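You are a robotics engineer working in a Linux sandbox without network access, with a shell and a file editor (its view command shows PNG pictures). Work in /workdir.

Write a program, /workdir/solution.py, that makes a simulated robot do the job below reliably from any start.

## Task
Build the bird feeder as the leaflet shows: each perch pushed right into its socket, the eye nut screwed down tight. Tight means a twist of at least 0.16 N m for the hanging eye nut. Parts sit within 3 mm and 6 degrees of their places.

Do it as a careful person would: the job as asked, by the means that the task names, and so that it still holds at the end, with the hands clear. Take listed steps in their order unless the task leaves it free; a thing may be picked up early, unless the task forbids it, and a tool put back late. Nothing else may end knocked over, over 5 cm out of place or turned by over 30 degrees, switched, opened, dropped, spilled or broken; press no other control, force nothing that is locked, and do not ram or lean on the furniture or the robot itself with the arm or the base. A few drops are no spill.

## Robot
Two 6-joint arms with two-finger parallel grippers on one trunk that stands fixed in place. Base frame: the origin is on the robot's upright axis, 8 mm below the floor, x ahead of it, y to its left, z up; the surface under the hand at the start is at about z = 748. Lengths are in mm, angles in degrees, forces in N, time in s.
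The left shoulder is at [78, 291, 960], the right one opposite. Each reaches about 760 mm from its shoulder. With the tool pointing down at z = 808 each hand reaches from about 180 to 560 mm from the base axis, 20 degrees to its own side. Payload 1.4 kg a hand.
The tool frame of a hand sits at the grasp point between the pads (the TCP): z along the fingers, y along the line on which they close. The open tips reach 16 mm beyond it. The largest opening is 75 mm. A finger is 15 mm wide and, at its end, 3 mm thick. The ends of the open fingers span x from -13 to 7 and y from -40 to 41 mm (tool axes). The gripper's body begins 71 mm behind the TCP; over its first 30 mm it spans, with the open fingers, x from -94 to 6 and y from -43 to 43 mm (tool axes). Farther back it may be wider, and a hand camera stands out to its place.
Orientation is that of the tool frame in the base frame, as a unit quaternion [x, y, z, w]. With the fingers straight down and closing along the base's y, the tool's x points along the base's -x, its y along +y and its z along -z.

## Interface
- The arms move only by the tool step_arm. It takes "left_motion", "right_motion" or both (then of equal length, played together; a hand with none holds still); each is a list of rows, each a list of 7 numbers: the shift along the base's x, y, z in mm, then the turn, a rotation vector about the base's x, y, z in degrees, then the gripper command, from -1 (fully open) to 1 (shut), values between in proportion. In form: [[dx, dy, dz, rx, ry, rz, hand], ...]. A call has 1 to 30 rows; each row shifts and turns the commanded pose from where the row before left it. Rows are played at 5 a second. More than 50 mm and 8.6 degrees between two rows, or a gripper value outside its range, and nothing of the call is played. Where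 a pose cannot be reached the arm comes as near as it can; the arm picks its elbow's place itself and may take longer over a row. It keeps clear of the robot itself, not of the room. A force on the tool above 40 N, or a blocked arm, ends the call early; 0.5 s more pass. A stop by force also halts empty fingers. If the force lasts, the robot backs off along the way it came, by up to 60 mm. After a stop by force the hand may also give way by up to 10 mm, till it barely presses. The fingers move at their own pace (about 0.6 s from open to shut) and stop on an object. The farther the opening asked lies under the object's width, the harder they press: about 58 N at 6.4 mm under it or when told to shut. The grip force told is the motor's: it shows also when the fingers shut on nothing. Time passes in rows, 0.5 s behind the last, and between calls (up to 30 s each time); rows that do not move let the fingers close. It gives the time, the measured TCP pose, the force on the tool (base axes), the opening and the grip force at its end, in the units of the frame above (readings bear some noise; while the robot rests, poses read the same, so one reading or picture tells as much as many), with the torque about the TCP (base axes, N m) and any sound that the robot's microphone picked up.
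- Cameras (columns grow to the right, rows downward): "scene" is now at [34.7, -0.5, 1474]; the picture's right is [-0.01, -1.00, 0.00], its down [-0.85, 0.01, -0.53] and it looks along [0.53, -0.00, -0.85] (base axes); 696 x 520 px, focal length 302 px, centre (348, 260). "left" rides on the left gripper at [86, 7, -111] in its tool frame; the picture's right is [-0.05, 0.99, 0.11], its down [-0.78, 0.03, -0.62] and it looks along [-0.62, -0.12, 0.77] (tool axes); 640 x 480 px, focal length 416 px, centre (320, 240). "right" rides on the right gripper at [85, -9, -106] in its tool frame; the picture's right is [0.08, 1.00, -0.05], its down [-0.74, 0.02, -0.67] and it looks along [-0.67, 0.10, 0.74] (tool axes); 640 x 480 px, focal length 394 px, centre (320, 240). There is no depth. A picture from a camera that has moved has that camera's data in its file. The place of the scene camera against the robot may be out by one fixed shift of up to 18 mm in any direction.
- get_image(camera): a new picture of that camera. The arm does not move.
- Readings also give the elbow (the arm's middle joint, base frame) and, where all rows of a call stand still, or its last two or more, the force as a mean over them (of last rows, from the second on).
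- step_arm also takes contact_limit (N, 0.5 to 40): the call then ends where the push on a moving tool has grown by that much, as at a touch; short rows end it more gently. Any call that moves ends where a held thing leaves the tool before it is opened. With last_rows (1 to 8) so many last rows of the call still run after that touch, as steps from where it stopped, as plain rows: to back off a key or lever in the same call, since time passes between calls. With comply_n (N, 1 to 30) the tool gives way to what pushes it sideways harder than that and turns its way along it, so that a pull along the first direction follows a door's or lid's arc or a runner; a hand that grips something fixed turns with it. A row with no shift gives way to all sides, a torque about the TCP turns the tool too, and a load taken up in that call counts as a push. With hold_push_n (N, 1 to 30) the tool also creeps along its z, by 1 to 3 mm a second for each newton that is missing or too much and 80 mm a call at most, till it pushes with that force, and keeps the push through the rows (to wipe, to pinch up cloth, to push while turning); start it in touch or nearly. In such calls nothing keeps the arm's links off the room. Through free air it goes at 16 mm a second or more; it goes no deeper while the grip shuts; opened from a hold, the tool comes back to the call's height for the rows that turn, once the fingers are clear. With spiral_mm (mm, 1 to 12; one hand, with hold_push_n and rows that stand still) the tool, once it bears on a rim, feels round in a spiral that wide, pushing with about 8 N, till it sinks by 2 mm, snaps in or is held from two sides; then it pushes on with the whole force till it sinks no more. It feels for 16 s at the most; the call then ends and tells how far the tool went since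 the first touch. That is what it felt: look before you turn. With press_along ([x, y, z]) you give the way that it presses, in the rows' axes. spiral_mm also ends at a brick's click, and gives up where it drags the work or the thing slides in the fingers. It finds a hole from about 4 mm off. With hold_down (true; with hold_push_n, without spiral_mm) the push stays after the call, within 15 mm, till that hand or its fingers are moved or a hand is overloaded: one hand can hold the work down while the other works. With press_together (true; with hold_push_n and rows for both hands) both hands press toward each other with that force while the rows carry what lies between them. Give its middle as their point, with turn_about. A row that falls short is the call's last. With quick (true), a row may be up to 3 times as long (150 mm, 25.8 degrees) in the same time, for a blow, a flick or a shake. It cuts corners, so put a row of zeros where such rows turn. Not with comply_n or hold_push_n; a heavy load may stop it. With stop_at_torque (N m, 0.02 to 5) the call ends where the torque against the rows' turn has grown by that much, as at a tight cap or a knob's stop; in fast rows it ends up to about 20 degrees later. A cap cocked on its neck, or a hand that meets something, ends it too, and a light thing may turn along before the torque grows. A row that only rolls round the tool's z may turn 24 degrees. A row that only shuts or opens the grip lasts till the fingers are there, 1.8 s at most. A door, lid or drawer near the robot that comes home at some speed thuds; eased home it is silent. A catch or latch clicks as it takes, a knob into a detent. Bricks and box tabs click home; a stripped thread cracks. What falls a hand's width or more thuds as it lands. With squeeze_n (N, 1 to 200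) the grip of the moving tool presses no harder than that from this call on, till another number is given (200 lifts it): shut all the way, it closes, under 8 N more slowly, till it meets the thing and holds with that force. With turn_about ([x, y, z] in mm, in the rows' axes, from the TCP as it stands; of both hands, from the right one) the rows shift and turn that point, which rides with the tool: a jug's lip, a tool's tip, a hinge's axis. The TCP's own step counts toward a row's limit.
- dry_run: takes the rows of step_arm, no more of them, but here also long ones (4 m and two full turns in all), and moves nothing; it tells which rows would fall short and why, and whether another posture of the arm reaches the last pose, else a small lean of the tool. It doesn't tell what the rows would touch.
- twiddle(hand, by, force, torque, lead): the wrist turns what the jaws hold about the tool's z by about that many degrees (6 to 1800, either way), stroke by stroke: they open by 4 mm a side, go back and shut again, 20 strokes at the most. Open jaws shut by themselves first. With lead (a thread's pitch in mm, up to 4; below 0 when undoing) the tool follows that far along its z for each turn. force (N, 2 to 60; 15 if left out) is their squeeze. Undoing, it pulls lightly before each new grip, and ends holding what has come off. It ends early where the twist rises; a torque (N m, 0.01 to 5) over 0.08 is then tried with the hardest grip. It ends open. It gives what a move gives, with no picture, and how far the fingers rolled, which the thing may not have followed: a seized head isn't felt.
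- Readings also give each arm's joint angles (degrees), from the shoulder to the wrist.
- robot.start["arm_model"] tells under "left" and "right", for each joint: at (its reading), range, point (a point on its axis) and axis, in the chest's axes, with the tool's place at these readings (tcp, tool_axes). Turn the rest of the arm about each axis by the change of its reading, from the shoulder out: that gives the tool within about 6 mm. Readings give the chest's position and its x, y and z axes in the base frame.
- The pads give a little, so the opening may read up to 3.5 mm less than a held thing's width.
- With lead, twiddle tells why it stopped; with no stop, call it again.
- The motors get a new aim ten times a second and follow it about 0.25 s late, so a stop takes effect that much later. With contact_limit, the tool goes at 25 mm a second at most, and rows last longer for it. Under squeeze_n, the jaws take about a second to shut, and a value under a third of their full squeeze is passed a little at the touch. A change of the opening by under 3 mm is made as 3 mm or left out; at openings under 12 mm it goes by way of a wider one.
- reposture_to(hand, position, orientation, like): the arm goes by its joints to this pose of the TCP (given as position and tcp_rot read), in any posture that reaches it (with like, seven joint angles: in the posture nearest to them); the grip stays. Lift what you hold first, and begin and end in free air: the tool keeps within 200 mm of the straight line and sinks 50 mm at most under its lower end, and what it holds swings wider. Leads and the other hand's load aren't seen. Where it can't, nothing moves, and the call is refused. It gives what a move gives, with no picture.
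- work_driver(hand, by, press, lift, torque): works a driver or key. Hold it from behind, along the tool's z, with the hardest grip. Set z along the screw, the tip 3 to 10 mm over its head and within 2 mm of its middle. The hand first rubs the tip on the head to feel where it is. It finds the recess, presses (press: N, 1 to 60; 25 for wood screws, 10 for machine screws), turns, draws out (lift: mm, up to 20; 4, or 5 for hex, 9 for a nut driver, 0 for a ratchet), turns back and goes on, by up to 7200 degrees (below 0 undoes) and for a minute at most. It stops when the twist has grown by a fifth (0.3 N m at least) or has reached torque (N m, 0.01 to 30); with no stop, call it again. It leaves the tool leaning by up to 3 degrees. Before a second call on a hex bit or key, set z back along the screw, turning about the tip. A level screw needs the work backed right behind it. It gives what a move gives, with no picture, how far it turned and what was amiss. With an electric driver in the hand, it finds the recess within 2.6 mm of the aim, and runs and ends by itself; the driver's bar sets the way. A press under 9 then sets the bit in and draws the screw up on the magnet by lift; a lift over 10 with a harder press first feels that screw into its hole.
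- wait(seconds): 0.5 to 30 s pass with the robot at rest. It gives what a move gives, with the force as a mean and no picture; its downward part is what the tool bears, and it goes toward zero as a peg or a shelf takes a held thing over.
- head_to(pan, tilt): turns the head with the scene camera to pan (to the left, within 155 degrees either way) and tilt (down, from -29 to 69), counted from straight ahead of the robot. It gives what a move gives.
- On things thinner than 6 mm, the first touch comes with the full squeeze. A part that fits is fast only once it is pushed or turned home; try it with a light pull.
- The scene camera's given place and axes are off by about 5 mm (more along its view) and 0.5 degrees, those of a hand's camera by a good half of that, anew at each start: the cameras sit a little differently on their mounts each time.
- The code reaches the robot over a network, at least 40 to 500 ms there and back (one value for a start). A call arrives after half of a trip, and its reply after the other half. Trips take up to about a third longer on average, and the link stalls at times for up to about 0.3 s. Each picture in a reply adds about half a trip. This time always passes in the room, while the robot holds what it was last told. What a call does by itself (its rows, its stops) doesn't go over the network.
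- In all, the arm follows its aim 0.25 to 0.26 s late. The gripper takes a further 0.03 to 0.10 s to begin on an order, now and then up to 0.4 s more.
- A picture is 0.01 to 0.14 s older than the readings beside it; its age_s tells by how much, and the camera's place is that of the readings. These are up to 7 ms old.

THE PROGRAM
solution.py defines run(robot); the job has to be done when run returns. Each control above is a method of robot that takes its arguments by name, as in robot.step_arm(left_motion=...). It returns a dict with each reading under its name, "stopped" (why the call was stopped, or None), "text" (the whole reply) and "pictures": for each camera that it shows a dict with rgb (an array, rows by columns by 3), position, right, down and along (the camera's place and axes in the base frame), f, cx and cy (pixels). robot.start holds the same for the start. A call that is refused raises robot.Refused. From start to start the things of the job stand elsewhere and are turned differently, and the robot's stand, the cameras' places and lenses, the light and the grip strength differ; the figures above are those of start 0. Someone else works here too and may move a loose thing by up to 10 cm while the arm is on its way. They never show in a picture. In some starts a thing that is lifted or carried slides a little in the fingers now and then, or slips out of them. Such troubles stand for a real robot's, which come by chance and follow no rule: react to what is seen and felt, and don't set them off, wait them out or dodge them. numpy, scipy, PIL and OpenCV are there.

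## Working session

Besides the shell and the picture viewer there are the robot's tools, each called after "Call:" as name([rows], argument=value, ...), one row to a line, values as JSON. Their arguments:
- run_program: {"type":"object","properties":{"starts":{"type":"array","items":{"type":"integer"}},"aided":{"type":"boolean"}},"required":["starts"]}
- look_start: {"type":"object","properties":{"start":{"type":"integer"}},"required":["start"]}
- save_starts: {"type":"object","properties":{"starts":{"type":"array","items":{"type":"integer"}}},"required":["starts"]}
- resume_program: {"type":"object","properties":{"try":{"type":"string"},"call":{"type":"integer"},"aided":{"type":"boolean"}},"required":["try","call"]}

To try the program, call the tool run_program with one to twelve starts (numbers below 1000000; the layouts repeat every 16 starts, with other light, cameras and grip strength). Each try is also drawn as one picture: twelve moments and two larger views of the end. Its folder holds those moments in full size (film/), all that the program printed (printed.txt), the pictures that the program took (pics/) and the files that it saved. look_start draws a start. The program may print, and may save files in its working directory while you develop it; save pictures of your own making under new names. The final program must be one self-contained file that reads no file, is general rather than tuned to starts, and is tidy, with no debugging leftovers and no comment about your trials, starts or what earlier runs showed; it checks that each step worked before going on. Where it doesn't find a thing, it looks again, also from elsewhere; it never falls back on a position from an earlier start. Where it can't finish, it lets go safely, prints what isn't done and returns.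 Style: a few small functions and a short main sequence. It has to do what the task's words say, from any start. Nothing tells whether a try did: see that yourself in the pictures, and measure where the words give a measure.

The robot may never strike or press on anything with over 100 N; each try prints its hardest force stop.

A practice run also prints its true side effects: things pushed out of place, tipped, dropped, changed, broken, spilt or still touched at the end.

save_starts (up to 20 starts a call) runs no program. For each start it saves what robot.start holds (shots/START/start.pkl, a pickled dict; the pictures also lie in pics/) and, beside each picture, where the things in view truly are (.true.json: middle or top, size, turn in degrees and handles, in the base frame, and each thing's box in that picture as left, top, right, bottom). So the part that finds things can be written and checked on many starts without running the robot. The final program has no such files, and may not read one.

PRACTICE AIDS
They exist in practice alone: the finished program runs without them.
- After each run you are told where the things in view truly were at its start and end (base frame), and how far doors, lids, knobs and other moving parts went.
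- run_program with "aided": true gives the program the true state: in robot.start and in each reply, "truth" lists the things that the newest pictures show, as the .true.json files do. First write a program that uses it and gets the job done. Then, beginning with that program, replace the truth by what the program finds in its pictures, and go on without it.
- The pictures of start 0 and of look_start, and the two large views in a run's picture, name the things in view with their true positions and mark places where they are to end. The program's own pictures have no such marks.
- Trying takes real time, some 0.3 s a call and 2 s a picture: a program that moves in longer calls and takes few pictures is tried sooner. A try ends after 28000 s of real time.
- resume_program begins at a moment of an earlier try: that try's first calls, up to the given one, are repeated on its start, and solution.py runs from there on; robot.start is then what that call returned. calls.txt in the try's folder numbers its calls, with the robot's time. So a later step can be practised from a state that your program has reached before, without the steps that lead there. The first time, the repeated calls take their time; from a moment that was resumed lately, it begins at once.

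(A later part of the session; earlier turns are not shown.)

```bash
cd /workdir && cat src/a_geometry.py src/b_shapes.py src/c_belief.py
```

```text
"""Builds the bird feeder: cone, ring, perches, tube, ring, perches, tube, lid, roof, eye nut.

One Kalman filter holds the errors of both arms and the cameras together with the poses of all
parts. It is fed by fitting the parts' outlines to the pictures. All planning is done in the
true frame and turned into the arms' own readings at the last moment. Units: mm, degrees, N.
"""
from collections import namedtuple
from contextlib import suppress

import cv2
import numpy as np
from scipy.linalg import block_diag
from scipy.spatial import ConvexHull, cKDTree
from scipy.spatial.transform import Rotation

X, Y, Z = np.eye(3)
RAD = np.pi / 180
inv, norm = np.linalg.inv, np.linalg.norm


class Trouble(Exception):
    """A step that did not work and cannot be made good where it was noticed."""


class Slip(Trouble):
    """The jaws have lost their hold."""


class Crowded(Trouble):
    """The robot has stopped because the aims of its two arms came too near to each other."""


# ---------------------------------------------------------------- geometry

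def pose(shift=(0, 0, 0), turn=(0, 0, 0)):
    """Rigid transforms from shifts and rotation vectors."""
    shift, turn = np.broadcast_arrays(np.asarray(shift, float), np.asarray(turn, float))
    result = np.zeros(shift.shape[:-1] + (4, 4))
    matrices = Rotation.from_rotvec(turn.reshape(-1, 3) * RAD).as_matrix()
    result[..., :3, :3] = matrices.reshape(turn.shape + (3,))
    result[..., :3, 3] = shift
    result[..., 3, 3] = 1
    return result


def quaternion_pose(shift, quaternion):
    return pose(shift, Rotation.from_quat(quaternion).as_rotvec() / RAD)


def spin(axis, angle):
    return pose(turn=np.multiply.outer(angle, axis))


def slide(axis, length):
    return pose(np.multiply.outer(length, axis))


def apply(transform, points):
    return points @ np.swapaxes(transform[..., :3, :3], -1, -2) + (
        transform[..., None, :3, 3] if np.ndim(points) > 1 else transform[..., :3, 3])


def origin(transform):
    return transform[..., :3, 3]


def difference(goal, start):
    """Shift and rotation vector, in base axes, that lead from one pose to another."""
    turn = Rotation.from_matrix(goal[..., :3, :3] @ np.swapaxes(start[..., :3, :3], -1, -2))
    return np.concatenate([origin(goal) - origin(start), turn.as_rotvec() / RAD], -1)


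def nudged(start, step):
    """The inverse of difference."""
    result = spin(1, step[..., 3:]) @ start
    result[..., :3, 3] = origin(start) + step[..., :3]
    return result


def adjoint(frame):
    """Maps a small motion in a frame's own axes to a twist about the base origin."""
    axes = frame[:3, :3]
    return np.block([[axes, np.cross(origin(frame), axes.T).T * RAD], [0 * axes, axes * RAD]])


def azimuth(vector):
    return np.arctan2(vector[..., 1], vector[..., 0]) / RAD


def wrap(angle, period=360):
    return (angle + period / 2) % period - period / 2


def unit(vectors):
    return vectors / (norm(vectors, axis=-1, keepdims=True) + 1e-12)


def grid(*ranges):
    return [values.ravel() for values in np.meshgrid(*ranges, indexing="ij")]


def box(*ranges):
    return np.array(grid(*ranges), float).T


def subdivided(corners, counts):
    return np.vstack([np.linspace(a, b, count + 1)[1:] for a, b, count in zip(corners, corners[1:], counts)])


def thinned(points, step):
    return points[np.unique(np.rint(points / step), axis=0, return_index=True)[1]]


def aimed(heading, pitch):
    """Tool orientation with level jaws, leaning forward from straight down by pitch."""
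    return spin(Z, heading) @ spin(Y, 180 - np.asarray(pitch, float))


# ---------------------------------------------------------------- shapes

class Solid:
    """A body of revolution, given by its (radius, height) outline."""

    def __init__(self, outline, frame=np.eye(4)):
        self.outline, self.frame = np.array(outline, float), frame
        self.low, (self.radius, self.high) = self.outline[:, 1].min() - 1, self.outline.max(0) + 1
        section = np.zeros((int(4 * (self.high - self.low)) + 2, int(4 * self.radius) + 2), np.uint8)
        cv2.fillPoly(section, [np.rint(4 * (self.outline - (0, self.low))).astype(np.int32)], 1)
        self.section = cv2.erode(section, np.ones((3, 3), np.uint8))

    def revolve(self, planar, angles):
        """(radius, height) vectors turned to the given angles, in the part's axes."""
        radius, height, angles = np.broadcast_arrays(*np.transpose(planar), angles)
        return np.c_[radius * np.cos(angles), radius * np.sin(angles), height] @ self.frame[:3, :3].T

    def cloud(self, step=9):
        """Points all over the surface."""
        points = []
        for a, b in zip(self.outline, np.roll(self.outline, -1, 0)):
            for corner in np.linspace(a, b, int(norm(b - a) / step) + 1, endpoint=False):
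                count = int(2 * np.pi * corner[0] / step) + 3
                points.append(self.revolve(corner, np.arange(count) * 2 * np.pi / count))
        return np.vstack(points) + origin(self.frame)

    def hides(self, points, eye):
        """Which of the points this solid hides from the eye."""
        points, eye = apply(inv(self.frame), points), apply(inv(self.frame), eye)
        rays = unit(eye - points) + 1e-9
        a, b = (rays[:, :2] ** 2).sum(1), (points[:, :2] * rays[:, :2]).sum(1)
        root = np.sqrt(np.maximum(b * b - a * ((points[:, :2] ** 2).sum(1) - self.radius ** 2), 0))
        caps = np.sort((np.array([self.low, self.high]) - points[:, 2:]) / rays[:, 2:])
        near = np.maximum(np.maximum((-b - root) / a, caps[:, 0]), 0.3)
        far = np.minimum(np.minimum((-b + root) / a, caps[:, 1]), norm(eye - points, axis=1))
        hit = far > near
        depths = near[hit, None] + (far - near)[hit, None] * np.linspace(0, 1, 60) ** 1.5
        samples = points[hit, None] + depths[..., None] * rays[hit, None]
        rows = np.rint(4 * (samples[..., 2] - self.low)).astype(int)
        hit[hit] = self.section[rows, np.rint(4 * norm(samples[..., :2], axis=2)).astype(int)].any(1)
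        return hit

    def edges(self, eye, step):
        """Rows of point, tangent, outward normal and 1 (silhouette) or 0 (crease) seen from the eye."""
        eye = apply(inv(self.frame), eye)
        reach, bearing = np.hypot(*eye[:2]) + 1e-9, np.arctan2(eye[1], eye[0])
        sides = np.roll(self.outline, -1, 0) - self.outline
        normals = unit(sides[:, ::-1] * (1, -1))
        rows = []
        for i, (radius, height) in enumerate(self.outline):
            angles = np.linspace(0, 2 * np.pi, max(12, int(2 * np.pi * radius / step)), endpoint=False)
            before, after = (n[0] * (reach * np.cos(angles - bearing) - radius) + n[1] * (eye[2] - height) > 0
                             for n in (normals[i - 1], normals[i]))
            silhouette = (before != after) & (sides[i - 1] @ normals[i] > 0)
            keep = (silhouette | before & after & (normals[i - 1] @ normals[i] < 0.8)) & (radius > 0)
            rows.append(np.c_[self.revolve((radius, height), angles), self.revolve((1, 0), angles + np.pi / 2),
                              self.revolve(normals[i - 1] + normals[i], angles), silhouette][keep])
            graze = (radius - normals[i, 1] * (eye[2] - height) / max(normals[i, 0], 1e-6)) / reach
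            count = int(norm(sides[i]) / step + 0.7)
            if normals[i, 0] > 0.05 and abs(graze) < 1 and count:
                along = self.outline[i] + np.outer((np.arange(count) + 0.5) / count, sides[i])
                for angle in bearing + np.arccos(graze) * np.array([1, -1]):
                    angles = np.full(count, angle)
                    rows.append(np.c_[self.revolve(along, angles), self.revolve(unit(sides[i]), angles),
                                      self.revolve(normals[i], angles), np.ones(count)])
        rows = np.vstack(rows)
        rows[:, :3] += origin(self.frame)
        return rows


# The kit at nominal size; the true size is estimated as one common scale.
ROD_TOP, SOCKET_HEIGHT, SOCKET_MOUTH, SOCKET_FLOOR, PERCH_HALF, EYE_HEIGHT = 245.3, 15.7, 48, 30, 35, 28.5
REST_HEIGHT = 15.7
SOCKET = [(0, 28.6), (7.7, 28.6), (7.7, SOCKET_MOUTH), (5.5, SOCKET_MOUTH), (4.2, 46.1),
          (4.2, SOCKET_FLOOR), (0, SOCKET_FLOOR)]
EYE = [(13 + 3.1 * np.cos(a), 3.1 * np.sin(a)) for a in np.arange(0, 360, 36) * RAD]
SHAPES = {
    "base": [Solid([(0, 0), (68.8, 0), (69.7, 0.8), (69.7, 11.4), (65.9, 11.4), (65.9, 3.9), (28.7, 3.9),
                    (28.7, 10.9), (25.3, 10.9), (25.3, 3.9), (0, 3.9)]),
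             Solid([(0, 3.9), (3, 3.9), (3, 228), (2.7, 228.5), (2.7, ROD_TOP - 1.2), (1.7, ROD_TOP), (0, ROD_TOP)])],
    "cone": [Solid([(3.6, 0), (20.5, 0), (20.5, 3), (7.4, 20), (7.4, 34.8), (3.6, 34.8)])],
    "ring": [Solid([(21.8, 0), (23.9, 0), (25, 1), (25, 6.6), (28.8, 6.6), (28.8, 50.8), (25, 50.8), (25, 56.4),
                    (23.9, 57.9), (21.8, 57.9)]),
             Solid(SOCKET, pose(SOCKET_HEIGHT * Z, 90 * Y)), Solid(SOCKET, pose(SOCKET_HEIGHT * Z, -90 * Y))],
    "tube": [Solid([(25.6, 0), (28.9, 0), (28.9, 49.5), (25.6, 49.5)])],
    "lid": [Solid([(3.4, 0), (23.3, 0), (24.1, 0.6), (24.1, 7.2), (28.8, 7.2), (28.8, 11.4), (8.8, 11.9),
                   (8.8, 23.7), (3.4, 23.7)])],
    "roof": [Solid([(3.5, 19.9), (57, 0), (59.9, 0), (59.9, 2.6), (11.3, 21.8), (11.3, 35.4), (3.5, 35.4)])],
    "perch": [Solid([(0, -PERCH_HALF), (3, -PERCH_HALF), (4, -33.3), (4, 33.3), (3, PERCH_HALF), (0, PERCH_HALF)],
                    spin(Y, 90))],
    "nut": [Solid([(2.8, 0), (9.8, 0), (9.8, 16.3), (0, 16.3), (0, 12), (2.8, 12)]),
            Solid(EYE, pose(EYE_HEIGHT * Z, 90 * X))],
}
CLOUDS = {kind: thinned(np.vstack([solid.cloud() for solid in solids]), 5) for kind, solids in SHAPES.items()}


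class Hull:
    """A convex piece of the robot, or of what it carries."""

    def __init__(self, *points):
        hull = ConvexHull(np.vstack(points))
        self.corners = hull.points[hull.vertices]
        self.planes = np.unique(hull.equations.round(3), axis=0).astype(np.float32)
        faces = hull.points[hull.simplices]
        self.cloud = thinned(np.linspace(faces, np.roll(faces, 1, 1), 16).reshape(-1, 3), 20)

    def distance(self, frames, points):
        """A lower bound on the distance to the points, for the piece in each of the frames."""
        reach = apply(frames, self.corners)
        near = points[((points > reach.min((0, 1)) - 60) & (points < reach.max((0, 1)) + 60)).all(1)]
        planes = self.planes @ inv(frames).astype(np.float32)
        gaps = planes @ np.c_[near, np.ones(len(near))].T.astype(np.float32)
        return gaps.max(1).min(1, initial=60)

    def hides(self, points, eye):
        """Which of the points this piece hides from the eye."""
        samples = np.linspace(points, eye, 60)[2:]
        return ((samples @ self.planes[:, :3].T + self.planes[:, 3]).max(2) < 0.3).any(0)


def finger_edges():
    """Edge rows, as a solid gives them, for the wide open fingers in the hand's own camera."""
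    corners = [(-42, 39.6, -23.9), (-9.8, 38, 13), (-4.2, 38, 16), (5, 38, 16), (6.2, 40.6, 15.5), (5.7, 45.9, -11.5), (5.7, 57, -38)]
    points = subdivided(corners, (24, 3, 6, 2, 12, 14))
    rows = np.c_[points, np.gradient(points, axis=0), points - points.mean(0), np.ones(len(points))]
    return np.vstack([rows, rows * ([1, -1, 1] * 3 + [1])])


LOADS = {kind: Hull(box(*np.transpose([cloud.min(0), cloud.max(0)])) * 1.03) for kind, cloud in CLOUDS.items()}
KNUCKLE = [(6, 0, -15), (6, 9, -15), (-34, 0, -15), (-34, 4, -15), (-24, 11, -15), (-8, 11, -15)]
FINGER = [Hull(box((-4.5, 5.5), (0, 3), [16]), box([-10], (0, 3), [13]), KNUCKLE),
          Hull(KNUCKLE, box([6], (0, 24), (-50, -66)), box((-64, -28), (0, 37), [-52]), box((-94, -28), (0, 37), [-66]))]
PALM = [Hull(box((-94, 6), (-43, 43), (-65, -101))), Hull(box((-78, -10), (-34, 34), (-101, -200)))]
LENS = Hull(box((-14, 14), (-14, 14), (-27, 2)))
BOOM = Hull(box([-15], (-12, 12), (-115, -140)), box([95], (-20, 20), (-120, -135)))
UPPER_ARM = Hull(box((-40, 40), (-45, 45), (80, 300)))
FOREARM = Hull(box((-95, 35), (-45, 45), (-35, 60)), box((-95, -25), (-45, 45), [280]))
WRIST = Hull(box((-65, 45), (-40, 40), (-30, 110)))
PLATFORM = np.vstack([box([165], np.arange(-470, 471, 20), np.arange(755, 896, 20)),
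                      box([85, 105, 125, 145], np.arange(-470, 471, 20), [895]),
                      box([60], (-40, 0, 40), np.arange(910, 1400, 30))])


# ---------------------------------------------------------------- the estimate

class Belief:
    """Mean and covariance of everything that is uncertain."""

    def __init__(self, size=158):
        self.mean, self.cov, self.used = np.zeros(size), np.zeros((size, size)), 0

    def add(self, spread):
        index = np.arange(self.used, self.used + len(spread))
        self.used += len(spread)
        self.fade(index, spread, 0)
        return index

    def fade(self, index, spread, keep):
        """Lets entries drift toward zero with the given spread; keep = 0 forgets them wholly."""
        self.mean[index] *= keep
        self.cov[index] *= keep
        self.cov[:, index] *= keep
        self.cov[index, index] += (1 - keep ** 2) * np.square(spread)

    def state(self):
        return self.mean.copy(), self.cov.copy()

    def restore(self, state):
        self.mean, self.cov = (entries.copy() for entries in state)

    def gain(self, jacobian, information):
        spread = jacobian @ self.cov @ jacobian.T
        return self.cov @ jacobian.T @ inv(np.eye(len(spread)) + information @ spread)

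    def tighten(self, jacobian, information):
        self.cov -= self.gain(jacobian, information) @ information @ jacobian @ self.cov
        self.cov = (self.cov + self.cov.T) / 2

    def observe(self, jacobian, misfit, noise):
        information = np.diag(1 / np.square(noise))
        self.mean = self.mean + self.gain(jacobian, information) @ information @ misfit
        self.tighten(jacobian, information)


class Frame:
    """An uncertain pose that rides on its parent frame."""

    def __init__(self, belief, parent, place, spread):
        self.belief, self.index = belief, belief.add(spread)
        self.put(parent, place, spread)

    def put(self, parent, place, spread):
        """Forgets what was known: the frame is now at about this place in the base frame."""
        self.parent, self.nominal = parent, inv(parent.pose()) @ place if parent else place
        self.belief.fade(self.index, spread, 0)

    def loosen(self, spread):
        self.belief.cov[self.index, self.index] += np.square(spread)

    def local(self):
        return self.nominal @ pose(*self.belief.mean[self.index].reshape(2, 3))

    def pose(self):
        return self.parent.pose() @ self.local() if self.parent else self.local()

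    def jacobian(self):
        """The frame's twist for each entry of the belief."""
        result = self.parent.jacobian() if self.parent else np.zeros((6, len(self.belief.mean)))
        result[:, self.index] = adjoint(self.pose())
        return result


class Part(Frame):
    def __init__(self, world, kind, place, spread):
        super().__init__(world.belief, world.table, place, spread)
        self.kind, self.world = kind, world

    def shape(self):
        """The transform from the nominal shape to the base frame."""
        return self.pose() @ np.diag([self.world.scale] * 3 + [1])

    def point(self, *local):
        return apply(self.shape(), np.array(local, float))

    def cloud(self):
        return apply(self.shape(), CLOUDS[self.kind])

    def scatter(self, shift, turn=0):
        """Adds the doubt that the part has shifted along the table and, if that shows, turned on it."""
        up = np.outer(self.pose()[2, :3], self.pose()[2, :3])
        turn *= self.kind in ("ring", "perch") or up[2, 2] < 0.98
        self.belief.cov[np.ix_(self.index, self.index)] += block_diag(shift ** 2 * (np.eye(3) - up), turn ** 2 * up)

    def lay(self, place, doubt):
        """The part now lies at about this place: on the table or, for a perch, perhaps on its rest."""
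        world, steady = self.world, abs(place[2, 2]) > 0.98 or self.kind == "nut"
        spread = [0.03] * 6 if steady else (1, 1, 1, 3, 3, 3 + 7 * (self.kind == "ring"))
        if self.kind == "perch":
            height, askew = REST_HEIGHT if place[2, 3] > world.level + 9 else 4, 1 + 4 * (world.retries in (2, 4))
            place = pose(np.r_[place[:2, 3], world.level + height * world.scale], azimuth(place[:3, 0]) * Z)
            spread = (10, 0, 0.7 * askew, 0, askew, 0)
        self.put(world.table, place, spread)
        self.scatter(doubt, 2 * doubt)
```

```bash
cd /workdir && cat src/e_vision.py src/f_world.py src/i_stack.py
```

```text
# ---------------------------------------------------------------- fitting parts to pictures

GAMMA, CHANCE_FIT = 1.6, 0.35
EDGE_COLOURS = np.array([(0.2, 0.3, 0.1), (-1.5, 1.5, 0), (0, 1, -1)], np.float32)


def sample(image, pixels):
    pixels = pixels.astype(np.float32)
    return cv2.remap(image, pixels[..., 0], pixels[..., 1], cv2.INTER_LINEAR, borderMode=cv2.BORDER_REPLICATE)


class View:
    """A picture, the camera that took it, and where the robot blocks the sight."""

    def __init__(self, world, picture, camera):
        self.world, self.camera, self.rgb = world, camera, picture["rgb"]
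        self.focal, self.centre = picture["f"], np.array([picture["cx"], picture["cy"]]) - 0.5
        self.light = cv2.GaussianBlur(self.rgb.astype(np.float32) ** GAMMA, (0, 0), 0.7)
        self.robot_depth = self.draw_robot()

    def project(self, local):
        return local[..., :2] / np.maximum(local[..., 2:], 1) * self.focal + self.centre

    def draw_robot(self):
        depth = np.full(self.rgb.shape[:2], np.inf, np.float32)
        eye, outlines = inv(self.camera.pose()), []
        for arm in self.world.arms:
            pieces = arm.pieces(arm.joints, arm.opening)
            for hull, frame in pieces[:5] if arm.camera is self.camera else pieces:
                corners = apply(eye @ frame, hull.corners)
                if corners[:, 2].max() > 20:
                    outlines.append((corners[:, 2].min(), self.project(corners).clip(-3000, 3000)))
        for near, pixels in sorted(outlines, key=lambda outline: -outline[0]):
            cv2.fillConvexPoly(depth, cv2.convexHull(pixels.astype(np.int32)), float(near))
        return cv2.erode(depth, np.ones((9, 9), np.uint8))

    def edges(self, part):
        """The rows of the part's edges that should show in this picture. The tips of thin parts count thrice."""
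        camera, shape, hand = self.camera.pose(), part.shape(), self.camera.parent
        if part is hand:
            return finger_edges()
        eye = apply(inv(shape), origin(camera))
        step = np.clip(4 * norm(eye - CLOUDS[part.kind], axis=1).min() / self.focal, 1.2, 5)
        rows = np.vstack([solid.edges(eye, step) for solid in SHAPES[part.kind]])
        local = apply(inv(camera) @ shape, rows[:, :3])
        pixels = self.project(local)
        keep = (local[:, 2] > 40) & (pixels > 4).all(1) & (pixels < np.array(self.rgb.shape[1::-1]) - 5).all(1)
        screens = [(solid, other.shape()) for other in self.world.parts for solid in SHAPES[other.kind]
                   if other.kind != "tube" or other is part]
        if part.kind == "perch" and part.parent is hand:
            screens += hand.pieces(hand.joints, hand.opening)[:4]
        else:
            keep[keep] = self.robot_depth[tuple(pixels[keep, ::-1].astype(int).T)] > local[keep, 2]
        for body, frame in screens:
            if keep.any():
                keep[keep] = ~body.hides(apply(inv(frame) @ shape, rows[keep, :3]), apply(inv(frame), origin(camera)))
        tips = abs(rows[:, 0]) > PERCH_HALF - 2 if part.kind == "perch" else rows[:, 2] * rows[:, 9] > ROD_TOP - 2
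        return np.repeat(rows, keep * (1 + 2 * tips), 0)

    def outline(self, part, rows):
        """Pixels, outward normals and pixel motion (per shift, turn and growth of the part) of edge rows."""
        shape = inv(self.camera.pose()) @ part.shape()
        local, scale = apply(shape, rows[:, :3]), self.world.scale
        optics = np.concatenate([np.tile(np.eye(2), (len(rows), 1, 1)), -(local[:, :2] / local[:, 2:])[..., None]], 2)
        moves = optics * self.focal / local[:, 2, None, None] @ shape[:3, :3]
        tangents, outward = (np.einsum("nij,nj->ni", moves, rows[:, k:k + 3]) for k in (3, 6))
        normals = unit(tangents[:, ::-1] * (1, -1))
        normals *= np.where((normals * outward).sum(1, keepdims=True) < 0, -1, 1)
        motion = [moves / scale, np.cross(rows[:, None, :3], moves) * RAD, moves @ rows[:, :3, None] / scale]
        return self.project(local), normals, np.concatenate(motion, 2)

    def profiles(self, pixels, normals, reach):
        """Edge strength along each normal, at half-pixel steps from -reach to reach."""
        steps = np.arange(-reach - 0.5, reach + 0.6, 0.5)
        line = pixels[:, None] + steps[:, None] * normals[:, None]
        sideways = normals[:, None, ::-1] * (1, -1)
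        light = np.mean([sample(self.light, line + offset * sideways) for offset in (-1.5, 0, 1.5)], 0)
        level = (cv2.blur(light, (35, 1)) ** (1 / GAMMA) + 15) ** GAMMA
        return norm((light[:, 2:] - light[:, :-2]) / level[:, 1:-1] @ EDGE_COLOURS.T, axis=2) / GAMMA

    def match(self, part, rows, reach):
        """The offset to the best edge near each edge row, its strength, and the trust in it."""
        pixels, normals, _ = self.outline(part, rows)
        strength = self.profiles(pixels, normals, reach + 1) * (1.6 if part.kind == "tube" else 1)
        steps = np.arange(-reach - 0.5, reach + 0.6, 0.5)
        before, middle, after = strength[:, :-2], strength[:, 1:-1], strength[:, 2:]
        peaks = ((middle >= before) & (middle > after)) * middle
        best = np.arange(len(pixels)), (np.minimum(peaks, 0.12) * np.exp(-(steps / reach) ** 2)).argmax(1)
        bend = np.minimum(before - 2 * middle + after, -1e-9)[best]
        offsets = steps[best[1]] + np.clip(0.25 * (before - after)[best] / bend, -0.5, 0.5)
        return offsets, peaks[best], np.clip(peaks[best] / 0.04 - 0.4, 0, 1)

    def contrast(self, pixels, normals, width):
        """How evenly the inside of each outline differs in colour from its outside."""
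        free = np.isinf(self.robot_depth).astype(np.float32)[..., None]
        tones = np.log(self.rgb.astype(np.float32) + 12)
        tones = np.dstack([tones - 0.7 * tones.mean(2, keepdims=True), free]) * free
        size = int(width) * 2 + 1
        blurred = cv2.blur(tones, (size, size))
        inner, outer = (sample(blurred, pixels + side * width * normals) for side in (-1, 1))
        steps = inner[..., :3] * outer[..., 3:] - outer[..., :3] * inner[..., 3:]
        return norm((steps / (norm(steps, axis=-1, keepdims=True) + 0.2)).mean(1), axis=-1)


def relative_jacobian(view, part):
    """How shift, turn and growth of a part against a camera depend on the belief."""
    motion = inv(adjoint(part.pose())) @ (part.jacobian() - view.camera.jacobian())
    return np.vstack([motion, np.eye(motion.shape[1])[view.world.growth]])


def search(view, part, rows, jacobian):
    """Tries poses all over the part's uncertainty and moves the mean to the one that fits best."""
    belief, rng = view.world.belief, view.world.rng
    values, vectors = np.linalg.eigh(jacobian @ belief.cov @ jacobian.T)
    root = vectors * np.sqrt(np.maximum(values, 0))
    pixels, normals, motion = view.outline(part, rows[::len(rows) // 150 + 1])
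    motion = motion @ root
    across = np.einsum("ni,nij->nj", normals, motion)
    stiffness, axes = np.linalg.eigh(across.T @ across / len(across))
    spread = np.sqrt(np.maximum(stiffness, 1e-9))
    best, blur = np.zeros(7), 1.3 * spread.max()
    while blur > 0.8:
        steps = (rng.normal(size=(900, 7)) * np.minimum(1.3, blur / spread)) @ axes.T
        tries = best + np.vstack([np.zeros(7), steps])
        if blur > 9 and part.kind not in ("perch", "hand") and np.ptp(pixels, axis=0).min() > 25:
            rim = rows[::len(rows) // 150 + 1, 9] > 0
            shifted = pixels[rim] + np.einsum("nij,kj->kni", motion[rim], tries)
            scores = view.contrast(shifted, normals[rim], blur / 4)
        else:
            reach = int(3 * blur + 2)
            strength = np.minimum(view.profiles(pixels + motion @ best, normals, reach), 0.1) * 10
            strength = cv2.GaussianBlur(strength.astype(np.float32), (0, 1), max(blur / 3, 0.8))
            columns = np.rint(2 * ((tries - best) @ across.T + reach)).astype(int).clip(0, 4 * reach)
            scores = strength[np.arange(len(pixels)), columns].mean(1)
        best = tries[(scores * (1 - 0.006 * (tries ** 2).sum(1))).argmax()]
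        blur /= 2
    belief.mean = belief.mean + belief.cov @ jacobian.T @ np.linalg.pinv(root, 1e-5).T @ best


def refine(view, part, rows, jacobian, prior):
    """Pulls the part's edges onto the picture's. Gives the information gained and the share that fits.

    Blur may swell or shrink a silhouette by a part of a pixel, which is fitted along."""
    belief, swelling = view.world.belief, 0
    for reach in (3, 2, 2, 2):
        _, normals, motion = view.outline(part, rows)
        offsets, _, trust = view.match(part, rows, reach)
        misfits = offsets - swelling * rows[:, 9]
        weights = trust / (1 + (misfits / (0.3 * reach)) ** 2)
        weights *= 6 * min(1, 25 / (weights.sum() + 1e-9))
        slopes = np.c_[np.einsum("ni,nij->nj", normals, motion), rows[:, 9]]
        normal, pulls = slopes.T @ (slopes * weights[:, None]), slopes.T @ (weights * offsets)
        coupling, before = normal[:7, 7] / (normal[7, 7] + 10), belief.mean
        information, pull = normal[:7, :7] - np.outer(coupling, normal[7, :7]), pulls[:7] - coupling * pulls[7]
        belief.mean = prior + belief.gain(jacobian, information) @ (pull + information @ jacobian @ (before - prior))
        swelling = pulls[7] / (normal[7, 7] + 10) - coupling @ jacobian @ (belief.mean - before)
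    return information, np.average((abs(misfits) < 1) * trust, weights=(1 + 2 * rows[:, 9]) * (0.5 + trust))


def agreement(view, perch, rows):
    """How well the picture bears out a perch's edges, with one hue inside them. Those across it count as much as all others."""
    pixels, normals, motion = view.outline(perch, rows)
    offsets, strength, trust = view.match(perch, rows, 2)
    hues = np.diff(np.log(sample(view.light, (pixels - 2.5 * normals)[None])[0] + 100)) / GAMMA
    misfits = offsets ** 4 + (norm(hues - np.median(hues, 0), axis=1) / 0.3) ** 4
    across = (normals * unit(motion[..., 0])).sum(1) ** 4 * (1 + rows[:, 9])
    return np.average((trust + 2 * strength / (strength + 0.15)) / (2 + 2 * misfits), weights=across + across.mean())


def sweep(view, part, rows, jacobian, prior):
    """Moves a perch along its length, where little but its ends tells the place, to where it fits best."""
    belief, steps = view.world.belief, np.linspace(-3.5, 3.5, 101)
    shifts = steps * np.sqrt(jacobian[0] @ belief.cov @ jacobian[0]) - jacobian[0] @ (belief.mean - prior)
    scores = [agreement(view, part, rows + shift * np.eye(10)[0]) for shift in shifts]
    belief.mean[part.index[0]] += shifts[np.argmax(scores - 0.008 * steps ** 2)]


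def fit(view, part):
    """Updates the belief from one part in one picture, and gives the share of its edges that fit.

    None: it is out of sight. 0: it is not where it was expected."""
    belief, prior = view.world.belief, view.world.belief.mean
    rows = view.edges(part)
    if rows[:, 9].sum() < 20:
        return None
    jacobian = relative_jacobian(view, part)
    search(view, part, rows, jacobian)
    if part.kind == "perch":
        refine(view, part, rows, jacobian, prior)
        sweep(view, part, rows, jacobian, prior)
    rows = view.edges(part)
    if rows[:, 9].sum() >= 20:
        information, share = refine(view, part, rows, jacobian, prior)
        step = jacobian @ (belief.mean - prior)
        surprise = step @ np.linalg.pinv(jacobian @ belief.cov @ jacobian.T, 1e-10) @ step
        trace(view, part, rows, share, surprise)
        if share > 0.5 and surprise < 40:
            belief.tighten(jacobian, information)
            return share
    belief.mean = prior
    return 0


def fit_all(view, parts):
    """The shares that fit gives for several parts. As a false first fit misleads the rest, other orders are tried too."""
    belief, trials = view.world.belief, []
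    before, order = belief.state(), list(parts)
    for _ in range(3):
        belief.restore(before)
        shares = dict.fromkeys(parts) | {part: fit(view, part) for part in order}
        order = [part for part in order if shares[part] is not None]
        trials.append((sum(shares[part] for part in order), shares, belief.state()))
        if all(shares[part] > 0.74 for part in order):
            break
        order = order[1:] + order[:1]
    _, shares, state = max(trials, key=lambda trial: trial[0])
    belief.restore(state)
    trace_all(view, shares, len(trials))
    return shares


# ---------------------------------------------------------------- the robot in its room

KIT = ["base", "roof", "ring", "ring", "lid", "cone", "tube", "tube"] + ["perch"] * 4 + ["nut"]


class World:
    """The robot's controls together with all that is known about the room."""

    def __init__(self, robot):
        self.robot, self.belief, self.rng = robot, Belief(), np.random.default_rng(0)
        self.growth = self.belief.add([0])[0]
        self.table = Frame(self.belief, None, slide(Z, 745), (0, 0, 7, 0, 0, 0))
        self.arms = [Arm(self.belief, name, robot.start) for name in ("left", "right")]
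        neck = Frame(self.belief, None, np.eye(4), (9, 9, 9, 0, 0, 0))
        self.head = Frame(self.belief, neck, camera_pose(robot.start["pictures"]["scene"]), (5, 5, 8, 0.6, 0.6, 0.6))
        self.parts, self.stack, self.retries = [], [], 0
        self.missing = [Part(self, kind, np.eye(4), np.zeros(6)) for kind in KIT]
        self.fixtures, self.rest, self.grain, self.line = PLATFORM, None, None, 90
        self.area = ConvexHull(box((420, 620), (-300, 300))).equations
        for arm in self.arms:
            fit(View(self, robot.start["pictures"][arm.name], arm.camera), arm)
        self.belief.fade([self.growth], [0.04], 0)

    @property
    def scale(self):
        return 1 + self.belief.mean[self.growth]

    @property
    def level(self):
        return origin(self.table.pose())[2]

    def other(self, arm):
        return self.arms[arm is self.arms[0]]

    def loose(self, *kinds):
        """The parts, of any kind or of these, that lie on the table."""
        return [part for part in self.parts
                if part.parent is self.table and part not in self.stack and part.kind in (kinds or SHAPES)]

    def lose(self, part):
        self.parts.remove(part)
        self.missing.append(part)

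    def whims(self, count):
        """Factors on scores that make a choice vary the more, the more often a step has failed."""
        return self.rng.uniform(1 - 0.15 * self.retries, 1, count)

    def call(self, control, **arguments):
        reply = getattr(self.robot, control)(**arguments)
        for arm in self.arms:
            arm.follow(arm.reading(reply))
            arm.opening, arm.posture = max(reply[arm.name + "_grip_width"], 0), reply[arm.name + "_joint angles"]
        return reply

    def view(self, arm=None):
        """A new picture from a hand's camera, or from the head's."""
        name = arm.name if arm else "scene"
        picture = self.robot.get_image(camera=name)["pictures"][name]
        if arm:
            arm.follow(camera_pose(picture) @ inv(arm.camera_mount))
        else:
            self.head.nominal = camera_pose(picture)
        return View(self, picture, arm.camera if arm else self.head)


def look(world, arm, parts=None):
    """Fits the parts, by default all, to a new picture and tells for each whether it was found."""
    return fit_all(world.view(arm), parts or world.parts)


def seek(views, parts, unsettle, doubts, judge=None):
    """Fits parts to pictures, more widely as long as they fit badly. Gives the best share that any of them has."""
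    belief, trials = views[0].world.belief, []
    before = belief.state()
    for doubt in doubts:
        belief.restore(before)
        unsettle(doubt)
        shares = [share for view in views for share in fit_all(view, parts).values() if share is not None] or [0]
        share = judge() if judge else np.maximum(shares, CHANCE_FIT).mean()
        trials.append((share - 0.12 - 0.03 * len(trials) if trials else max(share, 0.5), max(shares), belief.state()))
        if trials[-1][0] > 0.7:
            break
    _, share, state = max(trials, key=lambda trial: trial[0])
    belief.restore(state)
    note("seek", parts[0].kind, np.array([trial[0] for trial in trials]), "WIDE" * (state is not trials[0][2]))
    return share


def seek_stack(world, views, doubts=(0, 4, 12)):
    """Finds the feeder again, which may have been nudged, and tells whether that worked."""

    def unsettle(doubt):
        world.stack[0].scatter(doubt)
        world.stack[0].loosen((0, 0, 0, 0, 0, doubt * (len(world.stack) > 2)))
        for arm in world.arms:
            world.belief.cov[arm.play, arm.play] += np.square(min(doubt, 6) * np.array(JOINT_PLAY))

    return seek(views, world.stack, unsettle, doubts)

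# ---------------------------------------------------------------- the stack on the rod

# The height of each part's foot in the stack; for the nut, where its thread begins.
SEATS = (0, 3.9, 4.7, 55.9, 99.3, 150.5, 192.8, 199.3, 239)
# Where the narrow bores begin over the foot, and how deep the wide parts reach into each other.
BORES, SPIGOT = {"cone": 0, "lid": 0, "roof": 19.9, "nut": 0}, 6.5
ON_ROD = np.array([0.5, 0.5, 3, 2, 2, 3])


def on_rod(world, height):
    return pose(origin(world.stack[0].pose()) + height * world.scale * Z, world.line * Z)


def rod_stages(world, kind):
    """The next part's poses on its way from over the rod down to where it is let go."""
    heights = np.linspace(ROD_TOP + 28 - BORES.get(kind, 0), SEATS[len(world.stack)] + 4 * (kind == "nut"), 4)
    return [on_rod(world, height) for height in heights]


def attend(world, arm, target, tools):
    """Goes to the first of the tool poses and lets the other arm watch the target from the side."""
    body = body_cloud(arm, tools)
    keep_out = np.vstack([body, body - 20 * unit(origin(arm.mount) * Y)])
    make_way(world, world.other(arm), keep_out)
    travel(world, arm, arm.solve(tools[0])[0])
    stand_by(world, world.other(arm), target, azimuth(target - origin(tools[-1] @ arm.camera_mount)), keep_out)


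def check_room(world, arm, place, points, tolerance):
    """Makes sure that the hand can still take its load to this place."""
    if ease(world, arm, [carrying(arm, place)[None]], points, arm.opening) < -tolerance - 1.5 * world.retries:
        raise Trouble(f"the {arm.load.kind} has slid too far in the fingers")


def station(world, arm, height, turn):
    """The load's pose at a height on the rod, provided that it can still go all the way down."""
    check_room(world, arm, rod_stages(world, arm.load.kind)[-1] @ turn, scenery(world, arm.load), 1)
    return on_rod(world, height) @ turn


def sink(world, arm, tool):
    """Takes the load down the rod bit by bit, as long as the hand follows."""
    drop = origin(arm.pose())[2] - origin(tool)[2]
    for goal in raised(tool, np.linspace(drop, 0, int(abs(drop) / 35) + 2)[1:]):
        glide(world, arm, goal, 15)
        note("sink", origin(goal) - origin(arm.pose()))
        if norm(origin(goal) - origin(arm.pose())) > 12:
            raise Trouble(f"the {arm.load.kind} is caught on the rod")


def thread(world, part):
    """Fetches a part, takes it over the rod and sets it on the stack."""
    kind, seat, stages, points = part.kind, SEATS[len(world.stack)], rod_stages(world, part.kind), scenery(world, part)
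    arm, grip = fetch(world, part, {arm: wanted_grips(world, arm, kind, stages, points) for arm in world.arms})
    turn = best_turn(world, arm, stages, grip, points)
    focus = origin(on_rod(world, ROD_TOP - 10 if kind in BORES else seat + 15))
    attend(world, arm, focus, placing_poses(rod_stages(world, kind), turn @ inv(part.local())))
    watch(world, arm)
    if kind not in BORES:
        aside = slide(unit(arm.pose()[:3, 2] * (1, 1, 0)), -6)
        glide(world, arm, aside @ arm.pose())
        sink(world, arm, aside @ carrying(arm, station(world, arm, seat + 32, turn)))
        watch(world, arm)
    meeting = ROD_TOP - BORES[kind] if kind in BORES else seat + SPIGOT
    enter(world, arm, lambda: station(world, arm, meeting, turn), BORES.get(kind, 0) * Z, -Z, 6 * (meeting > seat + 20))
    if kind != "nut":
        if kind in BORES:
            sink(world, arm, carrying(arm, station(world, arm, seat + 10, turn)))
        glide(world, arm, carrying(arm, station(world, arm, seat - 2, turn)), 3)
        bear(world, {arm: -2 * Z}, 3)
        note("seat", difference(part.pose(), on_rod(world, seat) @ turn))
    release(world, arm, on_rod(world, seat) @ turn, world.stack[0], ON_ROD)
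    world.stack[0].scatter(1)


def accept(world, part):
    """Looks whether a part on the rod is on its seat, and if so counts it to the stack."""
    seat, views = SEATS[len(world.stack)], [world.view(eye) for eye in world.arms]
    seek_stack(world, views)
    if not seek(views, [part], lambda doubt: part.loosen(doubt * ON_ROD), (0, 3, 8)):
        world.lose(part)
        raise Trouble(f"the {part.kind} is not on the rod")
    local = inv(on_rod(world, seat)) @ part.pose()
    excess, lean, yaw = local[2, 3] - 4 * (part.kind == "nut"), np.arccos(min(local[2, 2], 1)) / RAD, azimuth(local[:3, 0])
    note("PLACED", part.kind, origin(local), lean, yaw)
    if excess > 2 + 0.4 * world.retries or lean > 4 + world.retries or part.kind == "ring" and abs(wrap(yaw, 180)) > 7:
        return False
    part.put(world.stack[0], raised(on_rod(world, seat), local[2, 3]) @ spin(Z, yaw), (0.6, 0.6, 0.5, 0.2, 0.2, 2))
    world.stack.append(part)
    return True


def stack(world, kind):
    """Adds the next part to the stack. One that was left on the rod in a mishap is looked at first."""
    base = world.stack[0]
    begun = [part for part in world.parts if part.parent is base and part not in world.stack]
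    part = min(begun or world.loose(kind), key=lambda part: norm(origin(part.pose()) - origin(base.pose())))
    if begun:
        for arm in world.arms:
            stand_by(world, arm, part.point(0, 0, 15), 0)
        if accept(world, part):
            return
    thread(world, part)
    if not accept(world, part):
        raise Trouble(f"the {kind} is not on its seat")
```

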